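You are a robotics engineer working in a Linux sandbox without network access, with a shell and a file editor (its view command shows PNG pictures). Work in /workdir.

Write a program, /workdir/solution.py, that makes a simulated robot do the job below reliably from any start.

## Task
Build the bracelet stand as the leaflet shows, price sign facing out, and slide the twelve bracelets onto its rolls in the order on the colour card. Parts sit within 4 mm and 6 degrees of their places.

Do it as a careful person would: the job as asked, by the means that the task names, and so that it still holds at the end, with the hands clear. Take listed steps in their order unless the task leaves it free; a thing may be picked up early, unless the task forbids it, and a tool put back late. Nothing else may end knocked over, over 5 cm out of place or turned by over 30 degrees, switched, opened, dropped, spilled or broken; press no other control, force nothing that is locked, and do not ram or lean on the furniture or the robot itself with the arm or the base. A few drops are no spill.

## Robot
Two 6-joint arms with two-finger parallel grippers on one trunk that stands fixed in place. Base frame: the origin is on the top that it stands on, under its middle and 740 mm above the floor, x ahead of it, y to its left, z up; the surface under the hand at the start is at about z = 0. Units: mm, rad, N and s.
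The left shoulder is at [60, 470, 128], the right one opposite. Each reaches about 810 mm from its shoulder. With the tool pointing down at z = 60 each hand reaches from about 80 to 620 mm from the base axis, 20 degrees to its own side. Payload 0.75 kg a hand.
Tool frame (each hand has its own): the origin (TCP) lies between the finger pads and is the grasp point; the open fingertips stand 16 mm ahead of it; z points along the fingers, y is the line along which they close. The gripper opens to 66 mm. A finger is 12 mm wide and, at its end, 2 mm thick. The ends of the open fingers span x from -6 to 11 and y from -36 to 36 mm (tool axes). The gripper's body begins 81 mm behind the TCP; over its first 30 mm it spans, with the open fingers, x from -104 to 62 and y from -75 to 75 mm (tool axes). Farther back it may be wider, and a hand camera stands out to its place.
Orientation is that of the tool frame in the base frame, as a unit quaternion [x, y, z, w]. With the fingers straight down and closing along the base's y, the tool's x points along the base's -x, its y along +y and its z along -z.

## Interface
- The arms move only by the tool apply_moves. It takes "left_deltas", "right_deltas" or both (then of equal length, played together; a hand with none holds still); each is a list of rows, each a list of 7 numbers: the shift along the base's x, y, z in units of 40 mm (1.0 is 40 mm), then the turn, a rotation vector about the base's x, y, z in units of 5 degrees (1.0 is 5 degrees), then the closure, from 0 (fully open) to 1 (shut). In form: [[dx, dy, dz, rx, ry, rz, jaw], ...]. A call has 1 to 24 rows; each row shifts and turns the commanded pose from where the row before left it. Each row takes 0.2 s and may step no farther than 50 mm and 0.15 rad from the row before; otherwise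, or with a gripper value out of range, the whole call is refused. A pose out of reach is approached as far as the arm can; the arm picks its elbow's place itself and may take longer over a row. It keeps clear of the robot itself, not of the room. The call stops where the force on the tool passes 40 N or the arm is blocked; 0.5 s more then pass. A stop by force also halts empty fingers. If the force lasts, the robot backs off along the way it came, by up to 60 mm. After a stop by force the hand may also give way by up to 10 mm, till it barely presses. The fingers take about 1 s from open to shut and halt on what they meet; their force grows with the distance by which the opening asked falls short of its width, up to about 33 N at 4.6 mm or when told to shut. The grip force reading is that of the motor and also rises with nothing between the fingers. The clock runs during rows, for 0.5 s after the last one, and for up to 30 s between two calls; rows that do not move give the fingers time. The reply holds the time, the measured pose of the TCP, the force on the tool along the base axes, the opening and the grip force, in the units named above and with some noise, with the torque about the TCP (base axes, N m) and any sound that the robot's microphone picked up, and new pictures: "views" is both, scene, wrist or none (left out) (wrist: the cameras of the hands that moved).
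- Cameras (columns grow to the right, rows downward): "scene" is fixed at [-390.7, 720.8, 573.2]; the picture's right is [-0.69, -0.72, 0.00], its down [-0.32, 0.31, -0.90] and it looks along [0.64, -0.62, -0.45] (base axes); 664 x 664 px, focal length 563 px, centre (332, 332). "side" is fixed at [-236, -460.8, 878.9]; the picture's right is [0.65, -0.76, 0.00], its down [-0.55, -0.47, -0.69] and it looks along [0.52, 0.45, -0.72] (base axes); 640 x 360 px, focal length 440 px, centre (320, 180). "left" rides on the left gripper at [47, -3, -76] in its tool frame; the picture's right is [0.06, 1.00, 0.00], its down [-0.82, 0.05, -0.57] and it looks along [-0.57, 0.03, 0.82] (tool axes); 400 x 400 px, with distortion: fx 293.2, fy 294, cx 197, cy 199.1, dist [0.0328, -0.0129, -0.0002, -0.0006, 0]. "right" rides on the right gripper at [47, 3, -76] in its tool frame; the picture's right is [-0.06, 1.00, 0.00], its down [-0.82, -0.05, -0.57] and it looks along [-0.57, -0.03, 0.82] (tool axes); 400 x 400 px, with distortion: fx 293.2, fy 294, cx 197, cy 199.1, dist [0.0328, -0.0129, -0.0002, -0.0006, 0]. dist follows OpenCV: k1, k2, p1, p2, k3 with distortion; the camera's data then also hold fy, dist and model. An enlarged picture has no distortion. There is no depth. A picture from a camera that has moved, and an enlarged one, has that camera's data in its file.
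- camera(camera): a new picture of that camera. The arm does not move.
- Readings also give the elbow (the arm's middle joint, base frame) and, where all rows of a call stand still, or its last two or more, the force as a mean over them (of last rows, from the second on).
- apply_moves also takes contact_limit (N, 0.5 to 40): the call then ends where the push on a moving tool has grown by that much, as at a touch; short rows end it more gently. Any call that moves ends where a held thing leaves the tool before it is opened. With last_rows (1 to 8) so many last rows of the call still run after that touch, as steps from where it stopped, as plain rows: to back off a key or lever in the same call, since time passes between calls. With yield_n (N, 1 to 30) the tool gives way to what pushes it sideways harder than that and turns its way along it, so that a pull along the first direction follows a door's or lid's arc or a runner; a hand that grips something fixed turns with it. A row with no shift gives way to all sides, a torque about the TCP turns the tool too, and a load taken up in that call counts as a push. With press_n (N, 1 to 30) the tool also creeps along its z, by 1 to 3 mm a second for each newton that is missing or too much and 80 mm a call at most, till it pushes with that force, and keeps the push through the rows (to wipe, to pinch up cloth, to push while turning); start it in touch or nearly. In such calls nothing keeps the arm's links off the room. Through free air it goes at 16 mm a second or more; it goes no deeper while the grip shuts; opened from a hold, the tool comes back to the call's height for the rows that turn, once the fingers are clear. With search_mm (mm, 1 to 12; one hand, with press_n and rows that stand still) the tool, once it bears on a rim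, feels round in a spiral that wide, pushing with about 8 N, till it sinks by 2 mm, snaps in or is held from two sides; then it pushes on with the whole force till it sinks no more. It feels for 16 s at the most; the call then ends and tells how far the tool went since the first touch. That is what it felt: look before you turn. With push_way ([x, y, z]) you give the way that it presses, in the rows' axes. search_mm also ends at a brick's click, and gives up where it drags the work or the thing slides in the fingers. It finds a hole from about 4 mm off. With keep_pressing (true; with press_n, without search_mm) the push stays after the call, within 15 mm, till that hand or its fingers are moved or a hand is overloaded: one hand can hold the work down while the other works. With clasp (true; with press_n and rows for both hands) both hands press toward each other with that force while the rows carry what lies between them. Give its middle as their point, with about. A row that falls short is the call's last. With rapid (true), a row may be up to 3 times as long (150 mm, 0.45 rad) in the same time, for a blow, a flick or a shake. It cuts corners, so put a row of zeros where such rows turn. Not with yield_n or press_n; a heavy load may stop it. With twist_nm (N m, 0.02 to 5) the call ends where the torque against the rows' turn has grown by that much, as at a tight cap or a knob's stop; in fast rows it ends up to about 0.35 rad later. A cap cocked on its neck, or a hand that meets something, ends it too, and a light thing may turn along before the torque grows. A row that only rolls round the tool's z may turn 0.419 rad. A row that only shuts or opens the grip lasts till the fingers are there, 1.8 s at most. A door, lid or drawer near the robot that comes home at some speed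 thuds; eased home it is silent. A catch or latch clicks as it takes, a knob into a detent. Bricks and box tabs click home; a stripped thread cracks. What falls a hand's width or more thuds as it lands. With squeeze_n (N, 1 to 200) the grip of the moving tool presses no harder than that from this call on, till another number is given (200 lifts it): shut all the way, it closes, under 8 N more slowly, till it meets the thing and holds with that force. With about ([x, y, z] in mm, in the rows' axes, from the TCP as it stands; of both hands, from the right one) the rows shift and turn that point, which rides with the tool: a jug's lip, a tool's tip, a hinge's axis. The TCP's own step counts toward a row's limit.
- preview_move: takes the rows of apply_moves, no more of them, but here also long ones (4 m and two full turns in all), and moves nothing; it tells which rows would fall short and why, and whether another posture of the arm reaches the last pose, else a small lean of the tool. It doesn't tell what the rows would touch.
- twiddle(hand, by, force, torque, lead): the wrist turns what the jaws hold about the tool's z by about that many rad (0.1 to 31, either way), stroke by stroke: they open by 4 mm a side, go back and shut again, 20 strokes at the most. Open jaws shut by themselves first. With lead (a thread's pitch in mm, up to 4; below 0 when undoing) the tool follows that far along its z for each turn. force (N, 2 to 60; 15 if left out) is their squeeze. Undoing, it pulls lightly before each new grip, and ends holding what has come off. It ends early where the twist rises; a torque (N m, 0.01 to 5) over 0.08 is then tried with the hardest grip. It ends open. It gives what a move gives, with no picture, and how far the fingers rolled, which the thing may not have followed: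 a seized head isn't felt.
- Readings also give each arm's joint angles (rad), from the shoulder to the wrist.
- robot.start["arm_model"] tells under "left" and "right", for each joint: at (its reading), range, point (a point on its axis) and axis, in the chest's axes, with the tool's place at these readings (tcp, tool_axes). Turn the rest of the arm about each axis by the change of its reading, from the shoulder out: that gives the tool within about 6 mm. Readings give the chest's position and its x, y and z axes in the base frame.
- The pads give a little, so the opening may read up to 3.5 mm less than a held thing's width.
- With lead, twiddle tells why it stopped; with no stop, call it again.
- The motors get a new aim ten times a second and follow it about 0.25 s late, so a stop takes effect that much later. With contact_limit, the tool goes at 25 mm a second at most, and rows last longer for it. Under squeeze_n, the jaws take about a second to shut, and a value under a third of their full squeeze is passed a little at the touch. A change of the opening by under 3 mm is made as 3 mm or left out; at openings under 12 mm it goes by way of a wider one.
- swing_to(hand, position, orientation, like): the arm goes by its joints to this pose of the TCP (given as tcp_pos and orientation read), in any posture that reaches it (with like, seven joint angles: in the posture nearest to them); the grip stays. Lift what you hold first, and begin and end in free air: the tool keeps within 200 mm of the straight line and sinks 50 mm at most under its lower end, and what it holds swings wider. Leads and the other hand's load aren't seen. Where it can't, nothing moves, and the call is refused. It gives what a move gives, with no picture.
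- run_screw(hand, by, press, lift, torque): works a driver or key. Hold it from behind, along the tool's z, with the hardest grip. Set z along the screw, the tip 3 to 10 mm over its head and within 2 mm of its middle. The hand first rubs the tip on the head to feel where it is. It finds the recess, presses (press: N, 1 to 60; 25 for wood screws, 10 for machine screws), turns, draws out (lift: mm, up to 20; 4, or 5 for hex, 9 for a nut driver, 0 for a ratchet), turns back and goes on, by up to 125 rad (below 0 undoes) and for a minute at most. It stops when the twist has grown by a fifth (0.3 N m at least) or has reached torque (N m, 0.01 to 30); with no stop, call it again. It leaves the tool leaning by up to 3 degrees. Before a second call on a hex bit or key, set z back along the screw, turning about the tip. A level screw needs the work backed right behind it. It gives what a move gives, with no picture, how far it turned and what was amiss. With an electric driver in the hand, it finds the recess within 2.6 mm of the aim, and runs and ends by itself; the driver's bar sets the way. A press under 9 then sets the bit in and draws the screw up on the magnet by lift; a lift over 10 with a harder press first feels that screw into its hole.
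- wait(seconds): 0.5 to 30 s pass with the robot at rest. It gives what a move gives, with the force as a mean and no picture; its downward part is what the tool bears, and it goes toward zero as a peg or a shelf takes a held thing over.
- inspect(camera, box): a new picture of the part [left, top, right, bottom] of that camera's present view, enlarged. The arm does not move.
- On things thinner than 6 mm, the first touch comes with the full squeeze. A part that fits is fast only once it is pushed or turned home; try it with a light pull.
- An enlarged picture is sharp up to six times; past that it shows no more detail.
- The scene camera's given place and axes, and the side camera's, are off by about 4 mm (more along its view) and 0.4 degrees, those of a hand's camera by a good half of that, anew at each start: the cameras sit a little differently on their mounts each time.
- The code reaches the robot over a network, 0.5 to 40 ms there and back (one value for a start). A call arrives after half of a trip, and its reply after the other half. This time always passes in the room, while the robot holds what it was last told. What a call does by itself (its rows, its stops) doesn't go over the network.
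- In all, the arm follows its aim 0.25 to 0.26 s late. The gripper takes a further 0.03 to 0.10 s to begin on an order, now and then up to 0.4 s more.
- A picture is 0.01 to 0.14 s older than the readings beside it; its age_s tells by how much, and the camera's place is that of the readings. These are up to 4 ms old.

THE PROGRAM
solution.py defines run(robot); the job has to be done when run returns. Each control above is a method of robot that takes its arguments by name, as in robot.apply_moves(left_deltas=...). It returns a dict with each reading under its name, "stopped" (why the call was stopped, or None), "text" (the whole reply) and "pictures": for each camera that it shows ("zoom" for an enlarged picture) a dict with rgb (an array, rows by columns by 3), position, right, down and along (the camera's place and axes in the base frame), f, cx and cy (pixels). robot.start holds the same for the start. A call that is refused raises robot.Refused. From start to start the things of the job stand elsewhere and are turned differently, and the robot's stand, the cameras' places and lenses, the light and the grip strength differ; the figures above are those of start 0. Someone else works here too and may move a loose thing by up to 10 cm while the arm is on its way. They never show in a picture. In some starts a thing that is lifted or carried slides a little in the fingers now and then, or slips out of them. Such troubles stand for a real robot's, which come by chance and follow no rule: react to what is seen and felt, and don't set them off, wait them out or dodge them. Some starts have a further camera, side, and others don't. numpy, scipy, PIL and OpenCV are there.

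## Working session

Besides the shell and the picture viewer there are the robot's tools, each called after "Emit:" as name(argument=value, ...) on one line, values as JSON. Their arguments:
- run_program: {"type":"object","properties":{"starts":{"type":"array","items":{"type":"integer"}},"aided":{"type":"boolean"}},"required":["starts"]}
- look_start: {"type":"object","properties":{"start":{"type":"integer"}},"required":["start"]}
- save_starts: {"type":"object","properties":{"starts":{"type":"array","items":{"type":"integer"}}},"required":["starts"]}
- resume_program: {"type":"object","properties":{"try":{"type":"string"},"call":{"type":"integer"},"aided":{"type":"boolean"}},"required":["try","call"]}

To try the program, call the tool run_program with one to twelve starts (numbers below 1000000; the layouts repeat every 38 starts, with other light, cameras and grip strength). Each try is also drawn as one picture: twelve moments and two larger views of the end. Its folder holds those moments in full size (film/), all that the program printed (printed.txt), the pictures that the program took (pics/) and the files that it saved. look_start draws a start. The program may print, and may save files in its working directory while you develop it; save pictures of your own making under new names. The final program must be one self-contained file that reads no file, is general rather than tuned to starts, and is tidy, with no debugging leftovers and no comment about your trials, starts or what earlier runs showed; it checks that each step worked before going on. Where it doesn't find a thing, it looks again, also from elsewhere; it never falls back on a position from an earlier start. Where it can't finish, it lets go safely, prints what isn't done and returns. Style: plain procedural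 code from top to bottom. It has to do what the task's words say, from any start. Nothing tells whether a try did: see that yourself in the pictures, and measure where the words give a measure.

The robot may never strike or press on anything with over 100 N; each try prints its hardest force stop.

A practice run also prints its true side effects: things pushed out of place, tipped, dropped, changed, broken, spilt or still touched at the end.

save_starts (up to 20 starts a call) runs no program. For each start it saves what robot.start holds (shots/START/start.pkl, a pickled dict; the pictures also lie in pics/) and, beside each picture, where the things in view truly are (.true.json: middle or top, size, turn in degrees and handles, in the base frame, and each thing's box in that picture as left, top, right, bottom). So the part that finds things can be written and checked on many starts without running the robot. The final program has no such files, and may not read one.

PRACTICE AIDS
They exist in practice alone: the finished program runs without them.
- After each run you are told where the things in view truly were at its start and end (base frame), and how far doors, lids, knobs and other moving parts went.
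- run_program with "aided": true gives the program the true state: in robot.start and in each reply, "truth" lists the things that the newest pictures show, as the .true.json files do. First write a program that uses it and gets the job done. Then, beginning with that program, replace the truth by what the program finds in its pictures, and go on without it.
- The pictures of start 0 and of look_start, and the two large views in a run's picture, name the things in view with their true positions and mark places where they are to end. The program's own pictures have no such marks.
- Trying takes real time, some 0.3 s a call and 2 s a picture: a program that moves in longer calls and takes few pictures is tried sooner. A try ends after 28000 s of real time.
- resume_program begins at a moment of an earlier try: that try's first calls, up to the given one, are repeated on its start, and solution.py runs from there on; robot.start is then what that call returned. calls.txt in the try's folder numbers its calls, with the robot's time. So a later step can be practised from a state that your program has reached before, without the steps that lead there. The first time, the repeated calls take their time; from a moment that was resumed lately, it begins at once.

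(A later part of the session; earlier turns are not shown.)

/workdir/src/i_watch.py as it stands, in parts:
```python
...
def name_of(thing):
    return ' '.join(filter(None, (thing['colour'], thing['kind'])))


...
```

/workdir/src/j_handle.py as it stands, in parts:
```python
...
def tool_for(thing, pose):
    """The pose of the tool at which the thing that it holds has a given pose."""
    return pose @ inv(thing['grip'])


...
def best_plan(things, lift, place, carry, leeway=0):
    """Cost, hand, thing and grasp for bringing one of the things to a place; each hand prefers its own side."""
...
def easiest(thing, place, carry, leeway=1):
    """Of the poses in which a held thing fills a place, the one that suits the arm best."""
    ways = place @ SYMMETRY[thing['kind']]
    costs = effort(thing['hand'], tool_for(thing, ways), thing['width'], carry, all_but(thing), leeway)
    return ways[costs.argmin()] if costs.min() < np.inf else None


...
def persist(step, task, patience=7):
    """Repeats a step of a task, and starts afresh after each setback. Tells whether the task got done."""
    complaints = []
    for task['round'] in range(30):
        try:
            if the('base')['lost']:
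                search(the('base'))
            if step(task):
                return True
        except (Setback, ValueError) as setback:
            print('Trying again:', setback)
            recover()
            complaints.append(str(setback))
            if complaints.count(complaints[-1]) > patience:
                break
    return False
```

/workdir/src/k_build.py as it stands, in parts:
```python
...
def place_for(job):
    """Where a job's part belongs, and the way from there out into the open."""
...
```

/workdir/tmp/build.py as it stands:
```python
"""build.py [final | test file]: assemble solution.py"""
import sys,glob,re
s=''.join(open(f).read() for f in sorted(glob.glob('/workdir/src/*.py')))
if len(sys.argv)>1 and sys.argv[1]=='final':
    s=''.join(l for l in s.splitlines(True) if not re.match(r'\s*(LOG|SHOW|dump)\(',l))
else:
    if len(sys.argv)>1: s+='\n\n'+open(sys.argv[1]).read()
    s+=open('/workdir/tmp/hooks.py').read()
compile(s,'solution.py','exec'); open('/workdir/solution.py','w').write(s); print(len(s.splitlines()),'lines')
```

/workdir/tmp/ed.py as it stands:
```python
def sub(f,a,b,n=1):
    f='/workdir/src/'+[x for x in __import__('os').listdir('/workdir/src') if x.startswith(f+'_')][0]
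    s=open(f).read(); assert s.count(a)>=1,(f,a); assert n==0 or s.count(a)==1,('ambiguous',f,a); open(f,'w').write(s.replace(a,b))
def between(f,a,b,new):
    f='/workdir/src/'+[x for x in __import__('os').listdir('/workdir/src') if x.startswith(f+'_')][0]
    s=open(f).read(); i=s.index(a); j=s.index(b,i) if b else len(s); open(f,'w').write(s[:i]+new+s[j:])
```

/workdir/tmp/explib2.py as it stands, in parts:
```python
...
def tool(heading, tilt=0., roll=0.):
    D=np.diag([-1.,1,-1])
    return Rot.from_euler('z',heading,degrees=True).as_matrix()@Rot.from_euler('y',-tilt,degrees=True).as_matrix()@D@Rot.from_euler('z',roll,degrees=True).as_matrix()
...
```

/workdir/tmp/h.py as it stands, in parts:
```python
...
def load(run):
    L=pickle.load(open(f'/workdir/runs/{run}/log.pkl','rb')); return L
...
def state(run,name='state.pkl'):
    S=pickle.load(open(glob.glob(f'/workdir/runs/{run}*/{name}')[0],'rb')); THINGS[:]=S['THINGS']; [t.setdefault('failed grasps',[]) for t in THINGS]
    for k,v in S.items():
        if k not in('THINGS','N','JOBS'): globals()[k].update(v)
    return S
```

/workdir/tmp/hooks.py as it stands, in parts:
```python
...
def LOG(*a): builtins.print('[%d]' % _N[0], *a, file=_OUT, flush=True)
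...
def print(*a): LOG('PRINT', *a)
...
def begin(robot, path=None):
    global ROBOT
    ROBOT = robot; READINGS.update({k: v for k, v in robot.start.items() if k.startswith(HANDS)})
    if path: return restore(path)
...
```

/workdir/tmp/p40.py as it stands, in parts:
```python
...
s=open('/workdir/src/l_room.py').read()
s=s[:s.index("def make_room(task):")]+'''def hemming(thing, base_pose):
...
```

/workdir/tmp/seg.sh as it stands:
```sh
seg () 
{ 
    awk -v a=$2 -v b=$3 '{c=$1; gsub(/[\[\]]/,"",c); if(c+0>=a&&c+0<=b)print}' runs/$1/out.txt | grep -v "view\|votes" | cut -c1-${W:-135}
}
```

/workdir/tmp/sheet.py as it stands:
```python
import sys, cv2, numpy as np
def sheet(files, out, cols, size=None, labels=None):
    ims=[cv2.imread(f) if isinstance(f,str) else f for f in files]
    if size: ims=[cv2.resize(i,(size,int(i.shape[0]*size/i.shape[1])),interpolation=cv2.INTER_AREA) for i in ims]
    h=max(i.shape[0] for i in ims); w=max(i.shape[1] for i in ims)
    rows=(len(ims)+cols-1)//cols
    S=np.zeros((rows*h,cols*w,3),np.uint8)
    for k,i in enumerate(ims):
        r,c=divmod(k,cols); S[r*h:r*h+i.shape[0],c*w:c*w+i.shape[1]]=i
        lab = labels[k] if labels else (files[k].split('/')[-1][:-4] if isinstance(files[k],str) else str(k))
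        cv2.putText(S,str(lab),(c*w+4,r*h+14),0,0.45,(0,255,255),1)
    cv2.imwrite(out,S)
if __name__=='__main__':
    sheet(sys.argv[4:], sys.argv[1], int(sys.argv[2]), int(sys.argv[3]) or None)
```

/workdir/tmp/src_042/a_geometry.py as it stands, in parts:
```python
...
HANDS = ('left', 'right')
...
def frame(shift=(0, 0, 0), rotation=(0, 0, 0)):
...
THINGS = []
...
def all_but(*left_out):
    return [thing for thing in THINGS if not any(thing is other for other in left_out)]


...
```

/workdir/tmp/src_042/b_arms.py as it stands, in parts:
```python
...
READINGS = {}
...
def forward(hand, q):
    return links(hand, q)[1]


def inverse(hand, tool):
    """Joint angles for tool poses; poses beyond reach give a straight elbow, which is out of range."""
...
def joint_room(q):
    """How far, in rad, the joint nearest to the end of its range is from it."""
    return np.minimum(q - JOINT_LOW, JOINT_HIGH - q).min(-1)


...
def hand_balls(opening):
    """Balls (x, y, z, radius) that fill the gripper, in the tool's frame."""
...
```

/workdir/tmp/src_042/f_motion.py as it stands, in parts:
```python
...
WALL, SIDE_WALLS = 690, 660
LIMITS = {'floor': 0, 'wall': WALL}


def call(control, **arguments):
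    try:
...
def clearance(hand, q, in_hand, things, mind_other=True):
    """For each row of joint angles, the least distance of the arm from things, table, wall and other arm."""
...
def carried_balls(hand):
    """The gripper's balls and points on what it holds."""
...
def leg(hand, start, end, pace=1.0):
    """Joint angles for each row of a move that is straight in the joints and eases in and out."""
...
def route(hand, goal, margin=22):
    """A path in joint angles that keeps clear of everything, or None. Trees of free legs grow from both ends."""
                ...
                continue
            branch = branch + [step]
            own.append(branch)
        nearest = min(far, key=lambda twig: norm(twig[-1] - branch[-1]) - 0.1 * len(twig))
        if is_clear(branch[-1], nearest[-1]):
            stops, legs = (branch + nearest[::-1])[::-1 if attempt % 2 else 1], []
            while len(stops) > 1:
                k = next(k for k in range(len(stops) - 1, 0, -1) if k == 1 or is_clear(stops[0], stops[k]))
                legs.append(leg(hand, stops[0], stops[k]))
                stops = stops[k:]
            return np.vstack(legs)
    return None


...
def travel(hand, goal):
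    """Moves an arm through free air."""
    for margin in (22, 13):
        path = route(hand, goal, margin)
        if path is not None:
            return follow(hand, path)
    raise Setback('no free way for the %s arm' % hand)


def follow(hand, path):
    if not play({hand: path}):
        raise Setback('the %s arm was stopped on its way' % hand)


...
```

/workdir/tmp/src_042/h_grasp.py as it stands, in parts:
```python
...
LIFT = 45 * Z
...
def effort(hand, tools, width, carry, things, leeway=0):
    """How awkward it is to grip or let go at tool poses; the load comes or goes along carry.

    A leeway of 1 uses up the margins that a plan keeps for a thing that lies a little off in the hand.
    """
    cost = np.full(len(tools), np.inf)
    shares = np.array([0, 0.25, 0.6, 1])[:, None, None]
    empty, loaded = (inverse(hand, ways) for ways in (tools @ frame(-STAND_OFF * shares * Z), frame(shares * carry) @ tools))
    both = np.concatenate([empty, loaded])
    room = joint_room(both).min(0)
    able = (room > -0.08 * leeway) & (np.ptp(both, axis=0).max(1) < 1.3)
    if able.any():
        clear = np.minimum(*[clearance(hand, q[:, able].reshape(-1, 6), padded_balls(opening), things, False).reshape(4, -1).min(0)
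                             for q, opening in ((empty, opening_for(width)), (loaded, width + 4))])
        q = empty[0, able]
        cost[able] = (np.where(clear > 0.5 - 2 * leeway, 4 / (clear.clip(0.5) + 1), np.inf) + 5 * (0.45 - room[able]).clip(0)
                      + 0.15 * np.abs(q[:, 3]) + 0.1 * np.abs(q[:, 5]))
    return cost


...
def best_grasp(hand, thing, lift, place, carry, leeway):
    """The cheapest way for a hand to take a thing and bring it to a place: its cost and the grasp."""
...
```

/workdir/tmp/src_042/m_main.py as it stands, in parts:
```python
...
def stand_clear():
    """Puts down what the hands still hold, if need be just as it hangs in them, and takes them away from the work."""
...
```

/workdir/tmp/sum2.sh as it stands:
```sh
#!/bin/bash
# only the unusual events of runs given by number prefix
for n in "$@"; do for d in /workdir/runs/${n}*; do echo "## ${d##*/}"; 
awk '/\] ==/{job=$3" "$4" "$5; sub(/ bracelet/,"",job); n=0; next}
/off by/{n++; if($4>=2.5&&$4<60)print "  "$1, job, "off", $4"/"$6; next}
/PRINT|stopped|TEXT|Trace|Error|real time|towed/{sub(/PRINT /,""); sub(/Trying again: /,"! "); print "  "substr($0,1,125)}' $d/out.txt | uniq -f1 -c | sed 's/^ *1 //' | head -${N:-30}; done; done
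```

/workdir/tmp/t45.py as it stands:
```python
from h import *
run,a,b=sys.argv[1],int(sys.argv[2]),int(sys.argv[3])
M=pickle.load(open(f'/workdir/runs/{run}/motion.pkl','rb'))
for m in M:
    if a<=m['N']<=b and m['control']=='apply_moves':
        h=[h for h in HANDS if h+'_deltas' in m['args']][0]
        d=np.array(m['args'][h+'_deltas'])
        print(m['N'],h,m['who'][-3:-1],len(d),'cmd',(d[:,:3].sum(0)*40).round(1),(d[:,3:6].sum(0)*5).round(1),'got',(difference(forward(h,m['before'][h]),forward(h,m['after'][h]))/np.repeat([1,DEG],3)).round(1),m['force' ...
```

Emit:
run_program(starts=[266,268,277,282,287,289,290,292])

```text
start 266: the program ran to its end; ended at 1374 s after 620 calls; force stops 0; side effects: none; picture: runs/046_start266/film.png
truly, at the start (base frame, mm): weighted stand base middle [547.0, 102.0, 15.0], turned 96.0 degrees; short oak post middle [443.0, 362.0, 57.0], turned -71.0 degrees; velvet roll middle [395.0, -150.0, 21.0], turned -90.0 degrees; studded bracelet middle [540.0, 421.0, 10.0], turned -75.0 degrees; studded bracelet middle [104.0, 121.0, 10.0], turned -16.0 degrees; studded bracelet middle [362.0, 84.0, 10.0], turned -116.0 degrees; studded bracelet middle [153.0, 4.0, 10.0], turned 39.0 degrees; studded bracelet middle [396.0, -26.0, 10.0], turned 106.0 degrees; studded bracelet middle [142.0, -96.0, 10.0], turned -134.0 degrees; tall oak post middle [421.0, 422.0, 95.0], turned -71.0 degrees; velvet roll middle [477.0, -220.0, 21.0], turned -102.0 degrees; studded bracelet middle [285.0, 483.0, 10.0], turned 23.0 degrees; studded bracelet middle [341.0, 188.0, 10.0], turned 167.0 degrees; studded bracelet middle [255.0, 398.0, 10.0], turned -154.0 degrees; studded bracelet middle [382.0, -313.0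, 10.0], turned -17.0 degrees; studded bracelet middle [254.0, -341.0, 10.0], turned 164.0 degrees
truly, at the end (base frame, mm): weighted stand base middle [335.0, 133.0, 15.0], turned 112.0 degrees; short oak post middle [368.0, 146.0, 61.0], turned 22.0 degrees; velvet roll middle [275.0, 109.0, 191.0], turned -68.0 degrees; studded bracelet middle [540.0, 421.0, 10.0], turned -75.0 degrees; studded bracelet middle [104.0, 121.0, 10.0], turned -16.0 degrees; studded bracelet middle [449.0, 4.0, 29.0], turned -124.0 degrees; studded bracelet middle [153.0, 4.0, 10.0], turned 39.0 degrees; studded bracelet middle [286.0, 81.0, 184.0], turned -66.0 degrees; studded bracelet middle [142.0, -96.0, 10.0], turned -134.0 degrees; tall oak post middle [275.0, 109.0, 99.0], turned 22.0 degrees; velvet roll middle [368.0, 146.0, 116.0], turned -68.0 degrees; studded bracelet middle [358.0, 171.0, 109.0], turned 112.0 degrees; studded bracelet middle [341.0, 213.0, 109.0], turned 112.0 degrees; studded bracelet middle [349.0, 192.0, 109.0], turned 113.0 degrees; studded bracelet middle [378.0, 121.0, 109.0], turned -68.0 degrees; studded bracelet middle [394.0, 80.0, 109.0], turned -69.0 degrees

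start 268: the program ran to its end; ended at 1862 s after 862 calls; force stops 0; side effects: none; picture: runs/046_start268/film.png
truly, at the start (base frame, mm): weighted stand base middle [419.0, -16.0, 15.0], turned 177.0 degrees; short oak post middle [399.0, 148.0, 57.0], turned -73.0 degrees; velvet roll middle [375.0, -318.0, 21.0], turned -89.0 degrees; studded bracelet middle [381.0, 294.0, 10.0], turned 28.0 degrees; studded bracelet middle [318.0, 445.0, 10.0], turned 122.0 degrees; studded bracelet middle [236.0, 62.0, 10.0], turned -139.0 degrees; studded bracelet middle [145.0, -237.0, 10.0], turned 176.0 degrees; studded bracelet middle [354.0, -194.0, 10.0], turned 27.0 degrees; tall oak post middle [380.0, 209.0, 95.0], turned -73.0 degrees; velvet roll middle [459.0, -307.0, 21.0], turned 105.0 degrees; studded bracelet middle [499.0, 281.0, 10.0], turned 144.0 degrees; studded bracelet middle [536.0, 367.0, 10.0], turned -37.0 degrees; studded bracelet middle [87.0, 271.0, 10.0], turned -85.0 degrees; studded bracelet middle [142.0, -319.0, 10.0], turned 81.0 degrees; studded bracelet middle [223.0, -49.0, 10.0], turned 100.0 degrees; studded bracelet middle [275.0, -124.0, 10.0], turned -70.0 degrees
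truly, at the end (base frame, mm): weighted stand base middle [344.0, -9.0, 15.0], turned 140.0 degrees; short oak post middle [366.0, 18.0, 61.0], turned 141.0 degrees; velvet roll middle [366.0, 18.0, 116.0], turned -39.0 degrees; studded bracelet middle [264.0, -27.0, 184.0], turned 141.0 degrees; studded bracelet middle [247.0, -14.0, 184.0], turned 140.0 degrees; studded bracelet middle [280.0, -41.0, 184.0], turned 141.0 degrees; studded bracelet middle [359.0, -105.0, 184.0], turned -39.0 degrees; studded bracelet middle [323.0, -76.0, 184.0], turned -39.0 degrees; studded bracelet middle [341.0, -91.0, 184.0], turned -39.0 degrees; tall oak post middle [302.0, -59.0, 99.0], turned -40.0 degrees; velvet roll middle [302.0, -59.0, 191.0], turned 141.0 degrees; studded bracelet middle [345.0, 35.0, 109.0], turned 141.0 degrees; studded bracelet middle [310.0, 63.0, 109.0], turned 140.0 degrees; studded bracelet middle [327.0, 49.0, 109.0], turned 141.0 degrees; studded bracelet middle [387.0, 0.0, 109.0], turned -41.0 degrees; studded bracelet middle [421.0, -28.0, 109.0], turned -40.0 degrees

start 277: the program ran to its end; ended at 1682 s after 775 calls; force stops 0; side effects: none; picture: runs/046_start277/film.png
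truly, at the start (base frame, mm): weighted stand base middle [481.0, 22.0, 15.0], turned 180.0 degrees; short oak post middle [474.0, 197.0, 57.0], turned -110.0 degrees; velvet roll middle [395.0, -250.0, 21.0], turned -90.0 degrees; studded bracelet middle [554.0, 387.0, 10.0], turned 80.0 degrees; studded bracelet middle [470.0, 420.0, 10.0], turned 92.0 degrees; studded bracelet middle [387.0, 188.0, 10.0], turned -118.0 degrees; studded bracelet middle [358.0, 35.0, 10.0], turned -95.0 degrees; studded bracelet middle [189.0, -326.0, 10.0], turned -173.0 degrees; studded bracelet middle [299.0, -188.0, 28.0], turned 176.0 degrees; tall oak post middle [496.0, 257.0, 95.0], turned -110.0 degrees; velvet roll middle [483.0, -307.0, 21.0], turned -77.0 degrees; studded bracelet middle [236.0, 415.0, 10.0], turned -155.0 degrees; studded bracelet middle [378.0, 353.0, 10.0], turned -111.0 degrees; studded bracelet middle [184.0, 273.0, 10.0], turned -122.0 degrees; studded bracelet middle [132.0, -240.0, 32.0], turned -122.0 degrees; studded bracelet middle [303.0, -407.0, 10.0], turned -77.0 degrees
truly, at the end (base frame, mm): weighted stand base middle [355.0, 14.0, 15.0], turned -112.0 degrees; short oak post middle [322.0, 28.0, 61.0], turned 67.0 degrees; velvet roll middle [323.0, 28.0, 116.0], turned -114.0 degrees; studded bracelet middle [351.0, 93.0, 109.0], turned 67.0 degrees; studded bracelet middle [343.0, 74.0, 109.0], turned 67.0 degrees; studded bracelet middle [334.0, 55.0, 109.0], turned 67.0 degrees; studded bracelet middle [312.0, 3.0, 109.0], turned -114.0 degrees; studded bracelet middle [303.0, -17.0, 109.0], turned -113.0 degrees; studded bracelet middle [294.0, -39.0, 109.0], turned -114.0 degrees; tall oak post middle [415.0, -10.0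, 99.0], turned -22.0 degrees; velvet roll middle [415.0, -10.0, 191.0], turned -112.0 degrees; studded bracelet middle [443.0, 57.0, 184.0], turned 68.0 degrees; studded bracelet middle [434.0, 36.0, 184.0], turned 67.0 degrees; studded bracelet middle [426.0, 17.0, 184.0], turned 68.0 degrees; studded bracelet middle [404.0, -36.0, 184.0], turned 68.0 degrees; studded bracelet middle [396.0, -56.0, 184.0], turned -112.0 degrees

start 282: the program ran to its end; ended at 1721 s after 803 calls; force stops 0; side effects: none; picture: runs/046_start282/film.png
truly, at the start (base frame, mm): weighted stand base middle [395.0, 0.0, 15.0], turned -90.0 degrees; short oak post middle [448.0, 273.0, 57.0], turned -92.0 degrees; velvet roll middle [395.0, -250.0, 21.0], turned -90.0 degrees; studded bracelet middle [178.0, 254.0, 10.0], turned -35.0 degrees; studded bracelet middle [368.0, 344.0, 10.0], turned 148.0 degrees; studded bracelet middle [471.0, 157.0, 10.0], turned 169.0 degrees; studded bracelet middle [332.0, -104.0, 10.0], turned -97.0 degrees; studded bracelet middle [327.0, -390.0, 10.0], turned 26.0 degrees; studded bracelet middle [229.0, -226.0, 10.0], turned 11.0 degrees; tall oak post middle [451.0, 337.0, 95.0], turned -92.0 degrees; velvet roll middle [482.0, -256.0, 21.0], turned -89.0 degrees; studded bracelet middle [368.0, 103.0, 10.0], turned 152.0 degrees; studded bracelet middle [211.0, 75.0, 10.0], turned -116.0 degrees; studded bracelet middle [168.0, 369.0, 10.0], turned -130.0 degrees; studded bracelet middle [155.0, -308.0, 10.0], turned 15.0 degrees; studded bracelet middle [430.0, -115.0, 10.0], turned 9.0 degrees
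truly, at the end (base frame, mm): weighted stand base middle [395.0, 0.0, 15.0], turned -90.0 degrees; short oak post middle [360.0, 0.0, 61.0], turned 180.0 degrees; velvet roll middle [360.0, 0.0, 116.0], turned 90.0 degrees; studded bracelet middle [361.0, 71.0, 109.0], turned 89.0 degrees; studded bracelet middle [361.0, 51.0, 109.0], turned 90.0 degrees; studded bracelet middle [360.0, 30.0, 109.0], turned 90.0 degrees; studded bracelet middle [460.0, 73.0, 184.0], turned 90.0 degrees; studded bracelet middle [360.0, -50.0, 109.0], turned -90.0 degrees; studded bracelet middle [360.0, -71.0, 109.0], turned -91.0 degrees; tall oak post middle [460.0, 0.0, 99.0], turned -89.0 degrees; velvet roll middle [460.0, 0.0, 191.0], turned -90.0 degrees; studded bracelet middle [360.0, -29.0, 109.0], turned 89.0 degrees; studded bracelet middle [460.0, 50.0, 184.0], turned 91.0 degrees; studded bracelet middle [460.0, 30.0, 184.0], turned 91.0 degrees; studded bracelet middle [460.0, -28.0, 184.0], turned -90.0 degrees; studded bracelet middle [460.0, -49.0, 184.0], turned 90.0 degrees

start 287: the program ran to its end; ended at 1605 s after 710 calls; force stops 0; side effects: none; picture: runs/046_start287/film.png
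truly, at the start (base frame, mm): weighted stand base middle [281.0, -6.0, 15.0], turned 42.0 degrees; short oak post middle [462.0, 263.0, 57.0], turned -89.0 degrees; velvet roll middle [369.0, -247.0, 21.0], turned -92.0 degrees; studded bracelet middle [543.0, 294.0, 10.0], turned 57.0 degrees; studded bracelet middle [495.0, 182.0, 10.0], turned -177.0 degrees; studded bracelet middle [210.0, 408.0, 10.0], turned 73.0 degrees; studded bracelet middle [364.0, -445.0, 10.0], turned -168.0 degrees; studded bracelet middle [73.0, -173.0, 10.0], turned -2.0 degrees; studded bracelet middle [495.0, -126.0, 10.0], turned 118.0 degrees; tall oak post middle [461.0, 327.0, 95.0], turned -89.0 degrees; velvet roll middle [472.0, -301.0, 21.0], turned -108.0 degrees; studded bracelet middle [382.0, 383.0, 10.0], turned 149.0 degrees; studded bracelet middle [95.0, 286.0, 10.0], turned -64.0 degrees; studded bracelet middle [191.0, 189.0, 10.0], turned -171.0 degrees; studded bracelet middle [105.0, -265.0, 10.0], turned -149.0 degrees; studded bracelet middle [559.0, -40.0, 10.0], turned -5.0 degrees
truly, at the end (base frame, mm): weighted stand base middle [281.0, -6.0, 15.0], turned 42.0 degrees; short oak post middle [304.0, -32.0, 61.0], turned 132.0 degrees; velvet roll middle [304.0, -32.0, 116.0], turned -138.0 degrees; studded bracelet middle [275.0, 76.0, 184.0], turned 43.0 degrees; studded bracelet middle [290.0, 90.0, 184.0], turned 42.0 degrees; studded bracelet middle [257.0, 60.0, 184.0], turned 43.0 degrees; studded bracelet middle [184.0, -6.0, 184.0], turned -137.0 degrees; studded bracelet middle [216.0, 23.0, 184.0], turned -138.0 degrees; studded bracelet middle [200.0, 9.0, 184.0], turned -137.0 degrees; tall oak post middle [237.0, 42.0, 99.0],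 turned -138.0 degrees; velvet roll middle [237.0, 42.0, 191.0], turned -138.0 degrees; studded bracelet middle [326.0, -11.0, 109.0], turned 42.0 degrees; studded bracelet middle [358.0, 18.0, 109.0], turned 42.0 degrees; studded bracelet middle [341.0, 2.0, 109.0], turned 43.0 degrees; studded bracelet middle [284.0, -50.0, 109.0], turned -139.0 degrees; studded bracelet middle [252.0, -79.0, 109.0], turned -138.0 degrees

start 289: the program ran to its end; ended at 2388 s after 1063 calls; force stops 0; side effects: none; picture: runs/046_start289/film.png
truly, at the start (base frame, mm): weighted stand base middle [330.0, -45.0, 15.0], turned 173.0 degrees; short oak post middle [429.0, 190.0, 57.0], turned -94.0 degrees; velvet roll middle [339.0, -271.0, 21.0], turned -99.0 degrees; studded bracelet middle [514.0, 343.0, 10.0], turned 23.0 degrees; studded bracelet middle [479.0, 98.0, 10.0], turned 172.0 degrees; studded bracelet middle [383.0, 115.0, 10.0], turned -30.0 degrees; studded bracelet middle [198.0, -402.0, 28.0], turned -127.0 degrees; studded bracelet middle [240.0, -345.0, 32.0], turned -90.0 degrees; studded bracelet middle [370.0, -472.0, 10.0], turned 87.0 degrees; tall oak post middle [434.0, 254.0, 95.0], turned -94.0 degrees; velvet roll middle [421.0, -304.0, 21.0], turned -97.0 degrees; studded bracelet middle [332.0, 205.0, 10.0], turned 64.0 degrees; studded bracelet middle [309.0, 375.0, 10.0], turned -111.0 degrees; studded bracelet middle [95.0, -42.0, 10.0], turned 0.0 degrees; studded bracelet middle [129.0, -321.0, 10.0], turned -61.0 degrees; studded bracelet middle [149.0, -152.0, 10.0], turned -120.0 degrees
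truly, at the end (base frame, mm): weighted stand base middle [330.0, -45.0, 15.0], turned 173.0 degrees; short oak post middle [335.0, -10.0, 61.0], turned 173.0 degrees; velvet roll middle [334.0, -10.0, 116.0], turned -7.0 degrees; studded bracelet middle [273.0, -104.0, 184.0], turned 172.0 degrees; studded bracelet middle [251.0, -101.0, 184.0], turned 174.0 degrees; studded bracelet middle [294.0, -106.0, 184.0], turned 171.0 degrees; studded bracelet middle [307.0, -7.0, 109.0], turned -7.0 degrees; studded bracelet middle [284.0, -4.0, 109.0], turned -7.0 degrees; studded bracelet middle [372.0, -115.0, 184.0], turned 174.0 degrees; tall oak post middle [322.0, -109.0, 99.0], turned -96.0 degrees; velvet roll middle [322.0, -109.0, 191.0], turned -6.0 degrees; studded bracelet middle [392.0, -117.0, 184.0], turned 174.0 degrees; studded bracelet middle [264.0, -1.0, 109.0], turned 173.0 degrees; studded bracelet middle [351.0, -112.0, 184.0], turned 174.0 degrees; studded bracelet middle [363.0, -14.0, 109.0], turned 173.0 degrees; studded bracelet middle [406.0, -19.0, 109.0], turned 173.0 degrees

start 290: the program ran to its end; ended at 1784 s after 804 calls; force stops 0; side effects: none; picture: runs/046_start290/film.png
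truly, at the start (base frame, mm): weighted stand base middle [395.0, 0.0, 15.0], turned -90.0 degrees; short oak post middle [535.0, 248.0, 57.0], turned -70.0 degrees; velvet roll middle [395.0, -250.0, 21.0], turned -90.0 degrees; studded bracelet middle [179.0, 162.0, 10.0], turned 76.0 degrees; studded bracelet middle [418.0, 288.0, 10.0], turned 19.0 degrees; studded bracelet middle [463.0, 415.0, 10.0], turned 86.0 degrees; studded bracelet middle [591.0, 66.0, 10.0], turned 6.0 degrees; studded bracelet middle [118.0, -310.0, 10.0], turned -139.0 degrees; studded bracelet middle [111.0, -127.0, 10.0], turned 104.0 degrees; tall oak post middle [513.0, 308.0, 95.0], turned -70.0 degrees; velvet roll middle [484.0, -215.0, 21.0], turned 105.0 degrees; studded bracelet middle [141.0, 277.0, 10.0], turned -167.0 degrees; studded bracelet middle [354.0, 112.0, 10.0], turned -138.0 degrees; studded bracelet middle [352.0, 252.0, 28.0], turned -175.0 degrees; studded bracelet middle [397.0, -407.0, 10.0], turned 146.0 degrees; studded bracelet middle [203.0, -95.0, 10.0], turned 149.0 degrees
truly, at the end (base frame, mm): weighted stand base middle [395.0, 0.0, 15.0], turned -90.0 degrees; short oak post middle [360.0, 0.0, 61.0], turned 180.0 degrees; velvet roll middle [360.0, 0.0, 116.0], turned 89.0 degrees; studded bracelet middle [361.0, 72.0, 109.0], turned 90.0 degrees; studded bracelet middle [361.0, 50.0, 109.0], turned 89.0 degrees; studded bracelet middle [360.0, 28.0, 109.0], turned 90.0 degrees; studded bracelet middle [360.0, -29.0, 109.0], turned 89.0 degrees; studded bracelet middle [360.0, -49.0, 109.0], turned -91.0 degrees; studded bracelet middle [359.0, -72.0, 109.0], turned -91.0 degrees; tall oak post middle [460.0, 0.0, 99.0], turned -90.0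 degrees; velvet roll middle [460.0, 0.0, 191.0], turned 90.0 degrees; studded bracelet middle [460.0, 71.0, 184.0], turned 91.0 degrees; studded bracelet middle [460.0, 50.0, 184.0], turned 90.0 degrees; studded bracelet middle [460.0, 28.0, 184.0], turned 90.0 degrees; studded bracelet middle [460.0, -27.0, 184.0], turned -90.0 degrees; studded bracelet middle [460.0, -47.0, 184.0], turned -90.0 degrees

start 292: the program ran to its end; ended at 2124 s after 941 calls; force stops 0; side effects: none; picture: runs/046_start292/film.png
truly, at the start (base frame, mm): weighted stand base middle [370.0, 19.0, 15.0], turned 1.0 degrees; short oak post middle [478.0, 189.0, 57.0], turned -93.0 degrees; velvet roll middle [387.0, -326.0, 21.0], turned 107.0 degrees; studded bracelet middle [555.0, 397.0, 10.0], turned -174.0 degrees; studded bracelet middle [117.0, 303.0, 10.0], turned -145.0 degrees; studded bracelet middle [516.0, 55.0, 10.0], turned 86.0 degrees; studded bracelet middle [121.0, -56.0, 10.0], turned -138.0 degrees; studded bracelet middle [110.0, -177.0, 10.0], turned -45.0 degrees; studded bracelet middle [382.0, -125.0, 28.0], turned -83.0 degrees; tall oak post middle [481.0, 253.0, 95.0], turned -93.0 degrees; velvet roll middle [470.0, -250.0, 21.0], turned -90.0 degrees; studded bracelet middle [274.0, 393.0, 10.0], turned 120.0 degrees; studded bracelet middle [186.0, 61.0, 10.0], turned -21.0 degrees; studded bracelet middle [164.0, 168.0, 10.0], turned 123.0 degrees; studded bracelet middle [381.0, -175.0, 10.0], turned 41.0 degrees; studded bracelet middle [204.0, -126.0, 10.0], turned 34.0 degrees
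truly, at the end (base frame, mm): weighted stand base middle [370.0, 19.0, 15.0], turned 1.0 degrees; short oak post middle [371.0, -16.0, 61.0], turned -178.0 degrees; velvet roll middle [371.0, -16.0, 116.0], turned -178.0 degrees; studded bracelet middle [419.0, 85.0, 184.0], turned -178.0 degrees; studded bracelet middle [441.0, 86.0, 184.0], turned -179.0 degrees; studded bracelet middle [398.0, 85.0, 184.0], turned -179.0 degrees; studded bracelet middle [299.0, 83.0, 184.0], turned -179.0 degrees; studded bracelet middle [422.0, -14.0, 109.0], turned 2.0 degrees; studded bracelet middle [444.0, -13.0, 109.0], turned -178.0 degrees; tall oak post middle [369.0, 84.0, 99.0], turned -89.0 degrees; velvet roll middle [369.0, 84.0, 191.0], turned 1.0 degrees; studded bracelet middle [400.0, -15.0, 109.0], turned -178.0 degrees; studded bracelet middle [320.0, 83.0, 184.0], turned -179.0 degrees; studded bracelet middle [341.0, 84.0, 184.0], turned -180.0 degrees; studded bracelet middle [343.0, -16.0, 109.0], turned -178.0 degrees; studded bracelet middle [300.0, -18.0, 109.0], turned -178.0 degrees
```

```bash
cd /workdir; N=40 tmp/sum2.sh 046 | grep -v "Looking for the base\|towed\|real time" | cut -c1-110
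```

```text
## 046_start266
  [60] Moving the yellow bracelet to a handier spot.
  [85] Moving the purple bracelet to a handier spot.
      3   [539] ! no free way for the right arm
  [545] Moving the yellow bracelet to a handier spot.
      3   [569] ! no free way for the right arm
  [575] Moving the yellow bracelet to a handier spot.
      2   [598] ! no free way for the right arm
  [602] Stopped: the yellow bracelet could not be fitted. Not done: yellow bracelet, purple bracelet, teal bra
## 046_start268
  [62] Moving the orange bracelet to a handier spot.
  [85] Moving the teal bracelet to a handier spot.
  [150] Moving the orange bracelet to a handier spot.
  [179] Moving the sign to a handier spot.
  [728] red -72 off 2.5/0.9
  [802] Moving the sign to a handier spot.
  [860] The stand is built.
## 046_start277
  [61] Moving the red bracelet to a handier spot.
  [63] ! the red bracelet is not where it was
  [67] Moving the red bracelet to a handier spot.
  [98] Moving the orange bracelet to a handier spot.
  [711] Moving the sign to a handier spot.
  [773] The stand is built.
## 046_start282
  [61] Moving the red bracelet to a handier spot.
  [88] Moving the teal bracelet to a handier spot.
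  [116] Moving the red bracelet to a handier spot.
      2   [150] Moving the sign to a handier spot.
  [801] The stand is built.
## 046_start287
      2   [605] Moving the sign to a handier spot.
  [637] ! the fingers do not get to the sign
  [643] Moving the sign to a handier spot.
  [708] The stand is built.
## 046_start289
  [60] Moving the sign to a handier spot.
  [62] ! the sign is not where it was
  [66] Moving the sign to a handier spot.
  [169] Moving the yellow bracelet to a handier spot.
  [273] Moving the orange bracelet to a handier spot.
  [343] orange -50 off 2.6/1.6
  [415] Moving the teal bracelet to a handier spot.
  [595] Moving the green bracelet to a handier spot.
  [664] Moving the yellow bracelet to a handier spot.
  [726] Moving the purple bracelet to a handier spot.
  [790] Moving the teal bracelet to a handier spot.
  [851] Moving the red bracelet to a handier spot.
  [960] orange 72 off 2.8/1.4
  [1001] Moving the sign to a handier spot.
  [1061] The stand is built.
## 046_start290
  [61] Moving the red bracelet to a handier spot.
  [86] Moving the orange bracelet to a handier spot.
  [111] Moving the purple bracelet to a handier spot.
      2   [159] ! the short post does not go in
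  [731] orange 72 off 5.8/1.6
  [802] The stand is built.
## 046_start292
  [62] Moving the yellow bracelet to a handier spot.
  [90] Moving the sign to a handier spot.
  [229] Moving the red bracelet to a handier spot.
  [266] ! the red bracelet has slid in the hand
  [268] Moving the red bracelet to a handier spot.
  [364] Moving the green bracelet to a handier spot.
  [535] Moving the roll to a handier spot.
  [720] Moving the teal bracelet to a handier spot.
  [808] Moving the orange bracelet to a handier spot.
  [882] Moving the sign to a handier spot.
  [939] The stand is built.
```

```bash
cd /workdir; . tmp/seg.sh; seg 046_start266 524 548 | cut -c1-150; grep "awkward\|towed" runs/046_start266/out.txt; ls runs/046_start266/s[0-9]*.pkl | sort -V | tail -2; cd tmp; python3 t45.py 046_start266 534 542 | cut -c1-200; cat > t57.py <<'E'
from h import *
import os,re
f=sorted(glob.glob('/workdir/runs/046_start266/s[0-9]*.pkl'),key=lambda f:int(re.findall(r's(\d+).pkl',f)[0]))[-1]
S=state('046_start266',os.path.basename(f)); READINGS.update(S['READINGS'])
job=next(j for j in S['JOBS'] if not j.get('part',{}).get('fitted')); print(job['colour'],job['station'])
place,carry=place_for(job); print(place[:3,3],carry)
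rings=[t for t in THINGS if t['colour']=='yellow' and not t['fitted']]
cost,hand,ring,opt=best_plan(rings,LIFT,place,carry); print(cost,hand,opt['width'],opt['dislike'])
ring.update(hand=hand,width=55,grip=inv(opt['pose'])); READINGS[hand+'_finger_gap']=55
P=easiest(ring,place,carry); tool=tool_for(ring,frame(carry)@P); q=inverse(hand,tool)
print('q',q,joint_room(q),tool[:3].round(2))
print('clear',[(name_of(t),clearance(hand,q[None],carried_balls(hand),[t],False)[0].round(1)) for t in all_but(ring)],clearance(hand,q[None],carried_balls(hand),[]))
for m in (22,13): t0=time.time(); print(m,route(hand,q,m) is not None,time.time()-t0)
E
python3 t57.py
```

```text
[526]    camera [-2.06  1.95  1.3   0.07  0.05  0.33] share 0.92 doubt 0.18 1
[528]    camera [-1.08 -0.84 -0.43  0.04  0.3   0.01] share 0.93 doubt 0.16 1
[528]    refit green bracelet [ 0.99 -1.83 -0.87  0.42  0.17  1.56] share 0.90 paint 0.90 doubt 0.13
[530]    off by 2.1 mm 0.9 deg
[530] == yellow bracelet 28
[532]    refit yellow bracelet [-0.26 -0.44  0.72  0.04  0.15 -0.84] share 1.00 paint 0.95 doubt 1.01
[534]    refit yellow bracelet [ 1.37 -1.38  0.15 -0.06 -0.23  0.51] share 0.98 paint 0.97 doubt 0.36
[536]    nearing [ 0.18 -0.43  0.59]
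[537]    nearing [-0.12  1.36  0.3 ]
[537]    at grasp [-0.12  1.36  0.3 ] dislike 0.7777777777777778
[538]    gripped 56.3 11.9
[539] PRINT Trying again: no free way for the right arm
[541] PRINT Trying again: no free way for the right arm
[543] PRINT Trying again: no free way for the right arm
[545] PRINT Moving the yellow bracelet to a handier spot.
[58] awkward 20
[134]    towed [335.23 130.7  112.11] [336.19 129.99 111.05] [7.1, 3.0, -0.4] 58.4
[139] awkward 1.2978703781282532
runs/046_start266/s499.pkl
runs/046_start266/s530.pkl
535 right ['take', 'move'] 4 cmd [ 18.4   2.3 -25.7] [-0.3 -0.6  0.3] got [ 17.6   1.1 -26.3  -0.7  -0.4   0.2] [-0.7, -1.5, -1.9] q [ 0.94  0.66  1.26 -0.52  0.86  1.59]
536 right ['take', 'move'] 5 cmd [ 14.2   3.6 -20.4] [ 0.4 -0.2  0.1] got [ 13.6   3.6 -21.6   0.4  -0.1   0.2] [1.1, 1.5, -0.6] q [ 0.92  0.72  1.22 -0.52  0.82  1.58]
537 right ['take', 'move'] 3 cmd [ 2.9  0.1 -3.5] [-0.  -0.1 -0.1] got [ 3.  -1.3 -3.9  0.   0.1 -0.1] [-2.6, -3.2, -2.2] q [ 0.92  0.73  1.22 -0.52  0.81  1.58]
538 right ['take', 'set_jaw'] 4 cmd [0. 0. 0.] [0. 0. 0.] got [ 1.   0.4  0.9  0.2 -0.4 -0.1] [0.7, 0.6, -0.5] q [ 0.92  0.73  1.22 -0.53  0.81  1.59]
539 right ['leave', 'move'] 6 cmd [-0.6 -0.8 45.2] [ 0. -0.  0.] got [-0.7 -0.1 44.1 -0.1  0.2  0.1] [-1.9, -4.1, -1.7] q [ 0.92  0.67  1.16 -0.48  0.91  1.52]
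540 left ['recover', '<lambda>'] 4 cmd [0. 0. 0.] [0. 0. 0.] got [ 0.   0.  -0.   0.1  0.   0. ] [0.0, -0.4, -0.3] q [ 0.   -0.32  1.68  0.03  1.93  0.01]
541 right ['recover', '<lambda>'] 4 cmd [0. 0. 0.] [0. 0. 0.] got [-0.  -0.   0.1  0.1 -0.1 -0. ] [-0.8, 0.0, -0.6] q [ 0.92  0.67  1.16 -0.48  0.91  1.51]
542 left ['recover', '<lambda>'] 4 cmd [0. 0. 0.] [0. 0. 0.] got [0. 0. 0. 0. 0. 0.] [-0.9, 0.0, 0.5] q [ 0.   -0.32  1.68  0.03  1.93  0.01]
yellow 28
[267.64 132.68 191.57] [-35.17  87.17   0.  ]
10.246357822702944 right 56 0.7777777777777778
q [ 1.48  0.71  1.13 -1.57  0.54  0.27] 0.32148820324070215 [[  0.77  -0.24   0.59 225.9 ]
 [ -0.62  -0.1    0.78 212.79]
 [ -0.13  -0.97  -0.22 193.91]]
clear [('trunk', np.float64(11.4)), ('foot', np.float64(30.0)), ('foot', np.float64(30.0)), ('base', np.float64(30.0)), ('card', np.float64(30.0)), ('leaflet', np.float64(30.0)), ('holder', np.float64(30.0)), ('short post', np.float64(30.0)), ('tall post', np.float64(30.0)), ('roll', np.float64(17.0)), ('rack', np.float64(30.0)), ('roll', np.float64(30.0)), ('rack', np.float64(30.0)), ('red bracelet', np.float64(30.0)), ('orange bracelet', np.float64(30.0)), ('green bracelet', np.float64(30.0)), ('teal bracelet', np.float64(30.0)), ('purple bracelet', np.float64(30.0)), ('red bracelet', np.float64(30.0)), ('orange bracelet', np.float64(30.0)), ('yellow bracelet', np.float64(30.0)), ('green bracelet', np.float64(30.0)), ('teal bracelet', np.float64(30.0)), ('purple bracelet', np.float64(30.0)), ('sign', np.float64(30.0))] [30.]
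22 False 6.270201683044434
13 False 5.914874076843262
```

```bash
cd /workdir; grep -h -o "the arm would meet[^)]*" runs/0[2-4]*/out.txt | sort | uniq -c | sort -rn | head; grep -l "would meet" runs/0[3-4]*/out.txt; grep -c "no free way" runs/0[3-4]*/out.txt | grep -v ":0"; cd tmp; cat > t58.py <<'E'
from h import *
# clearance from the trunk and the feet at all stops of past runs
for d in sorted(glob.glob('/workdir/runs/04[016]*'))+sorted(glob.glob('/workdir/runs/03[89]*')):
    S=state(d.split('/')[-1]); M=pickle.load(open(d+'/motion.pkl','rb')); T=[t for t in THINGS if t['kind']=='trunk']; F=[t for t in THINGS if t['kind']=='foot']
    LIMITS.update(floor=-100,wall=2000); out=[]
    for h in HANDS:
        q=np.array([m['after'][h] for m in M]); c=clearance(h,q,hand_balls(60),T,False); out.append(round(float(c.min())))
        for m,k,qq in zip(M,c,q):
            if m['short'] and h+'_deltas' in m['args']: print('   short',m['N'],h,k.round(),clearance(h,qq[None],hand_balls(60),F,False).round(),joint_room(qq).round(2),forward(h,qq)[:3,3].round())
    if min(out)<30: print(d.split('/')[-1],out)
E
python3 t58.py
```

```text
      8 the arm would meet the robot's body; short by 8.0 mm and 0.0 rad
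      6 the arm would meet the robot's body; short by 7.0 mm and 0.0 rad
      2 the arm would meet the robot's body; short by 6.0 mm and 0.0 rad
      2 the arm would meet the robot's body; short by 5.0 mm and 0.0 rad
      2 the arm would meet the robot's body; short by 4.0 mm and 0.0 rad
      2 the arm would meet the robot's body; short by 3.0 mm and 0.0 rad
      2 the arm would meet the robot's body; short by 13.0 mm and 0.017 rad
      1 the arm would meet the robot's body; short by 9.0 mm and 0.0 rad
      1 the arm would meet the robot's body; short by 7.0 mm and 0.017 rad
      1 the arm would meet the robot's body; short by 15.0 mm and 0.017 rad
runs/041_start202/out.txt
runs/033_start14/out.txt:8
runs/039_start170/out.txt:3
runs/046_start266/out.txt:8
040_start190 [30, 11]
040_start191 [23, 18]
040_start192 [22, 19]
040_start193 [13, 11]
040_start196 [21, 28]
040_start198 [26, 30]
040_start199 [21, 15]
040_start200 [10, 5]
041_start201 [30, 5]
   short 282 left 30.0 [8.] 0.18 [188. 377.  26.]
   short 283 left 30.0 [8.] 0.18 [188. 378.  25.]
041_start202 [17, 28]
041_start203 [19, 7]
041_start204 [23, 15]
041_start205 [30, 27]
041_start206 [14, 13]
041_start210 [30, 15]
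046_start266 [26, 23]
046_start268 [21, 30]
046_start277 [15, 30]
046_start282 [10, 8]
046_start287 [16, 3]
046_start289 [7, 4]
046_start290 [24, 12]
046_start292 [6, 7]
038_start114 [28, 13]
038_start116 [20, 26]
038_start118 [30, -2]
038_start119 [0, -1]
038_start131 [23, 18]
038_start132 [25, 3]
038_start137 [16, -1]
038_start140 [2, 17]
039_start152 [26, 14]
039_start154 [21, 10]
039_start156 [14, -3]
039_start157 [1, 0]
039_start159 [30, 28]
039_start169 [8, 15]
039_start170 [16, 15]
039_start175 [15, 0]
```

```bash
cd /workdir/tmp; cat >> t57.py <<'E'
for m in (13,13,8,8,8,5,5): t0=time.time(); p=route(hand,q,m); print(m,p is not None and len(p),round(time.time()-t0,1))
for hand2 in HANDS:
    ring['hand']=None
    print(hand2,best_grasp(hand2,ring,LIFT,place,carry,0)[0],best_grasp(hand2,dict(ring,pose=place),carry,place,carry,0)[0])
E
python3 t57.py | tail -9; grep -B12 -A25 -m1 "no free way" ../runs/039_start170/out.txt | grep "PRINT\|==\|off by\|grasp" | cut -c1-120
```

```text
13 False 5.8
13 False 5.9
8 43 0.1
8 43 0.1
8 43 0.1
5 43 0.1
5 43 0.1
left inf 1.5584005473127407
right 4.026434155643898 5.295371745263804
[714] PRINT Moving the teal bracelet to a handier spot.
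[719]    at grasp [-1.22 -2.01 -1.78] dislike 0.7777777777777778
[732]    off by 200.6 mm 8.7 deg
[737] PRINT Trying again: no free way for the left arm
[739]    off by 200.3 mm 11.3 deg
[748]    at grasp [-0.68  0.57 -0.26] dislike 1.4444444444444444
[750] PRINT Trying again: no free way for the left arm
[752] PRINT Trying again: no free way for the left arm
```

```bash
cd /workdir/tmp; cat > e62.py <<'E'
from ed import *
sub('f','''legs.append(leg(hand, stops[0], stops[k]))''','''legs.append(leg(hand, stops[0], stops[k], min(margin / 13, 1)))''')
sub('f','''    for margin in (22, 13):
        path = route(hand, goal, margin)
        if path is not None:
            return follow(hand, path)
''','''    for margin in (22, 13, 8):
        path = route(hand, goal, margin)
        if path is not None:
            return follow(hand, path)
    DEAD_ENDS.append((hand, goal))
''')
sub('f','''LIMITS = {'floor': 0, 'wall': WALL}
''','''LIMITS = {'floor': 0, 'wall': WALL}
# Hands and postures to which no way was found during the present task.
DEAD_ENDS = []
''')
sub('h','''    if able.any():
        clear =''','''    for arm, posture in DEAD_ENDS:
        able &= (arm != hand) | (np.abs(both - posture).max(2).min(0) > 0.3)
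    if able.any():
        clear =''')
sub('j','''    complaints = []
    for task''','''    complaints = []
    DEAD_ENDS.clear()
    for task''')
E
PYTHONPATH=. python3 e62.py; sed -n 528,535p ../runs/046_start266/calls.txt; cat > x52.py <<'E'
def run(robot):
    jobs = begin(robot, '/workdir/runs/046_start266/s530.pkl')
    plain = route
    todo = [j for j in jobs if not j.get('part', {}).get('fitted')]
    globals()['route'] = lambda hand, goal, margin=22: None if margin < 10 and BLOCK else plain(hand, goal, margin)
    for job in todo[:COUNT]:
        LOG('==', name_of(job), job.get('station', ''))
        LOG(persist(advance, job))
    stand_clear()
BLOCK, COUNT = False, 9
E
cd ..; python3 tmp/build.py tmp/x52.py
```

```text
528 1136.3 s inspect
529 1141.9 s apply_moves
530 1143.8 s apply_moves
531 1147.8 s apply_moves
532 1147.9 s camera
533 1151.9 s apply_moves
534 1151.9 s camera
535 1153.3 s apply_moves
2165 lines
```

```bash
cd /workdir; ls; cat tmp/x52.py; wc -l solution.py; ls runs | tail -12
```

```text
pics
runs
shots
solution.py
src
start0
tmp
def run(robot):
    jobs = begin(robot, '/workdir/runs/046_start266/s530.pkl')
    plain = route
    todo = [j for j in jobs if not j.get('part', {}).get('fitted')]
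    globals()['route'] = lambda hand, goal, margin=22: None if margin < 10 and BLOCK else plain(hand, goal, margin)
    for job in todo[:COUNT]:
        LOG('==', name_of(job), job.get('station', ''))
        LOG(persist(advance, job))
    stand_clear()
BLOCK, COUNT = False, 9
2165 solution.py
044_start248
045_start248
046_start266
046_start268
046_start277
046_start282
046_start287
046_start289
046_start290
046_start292
x034_93
x034_94
```

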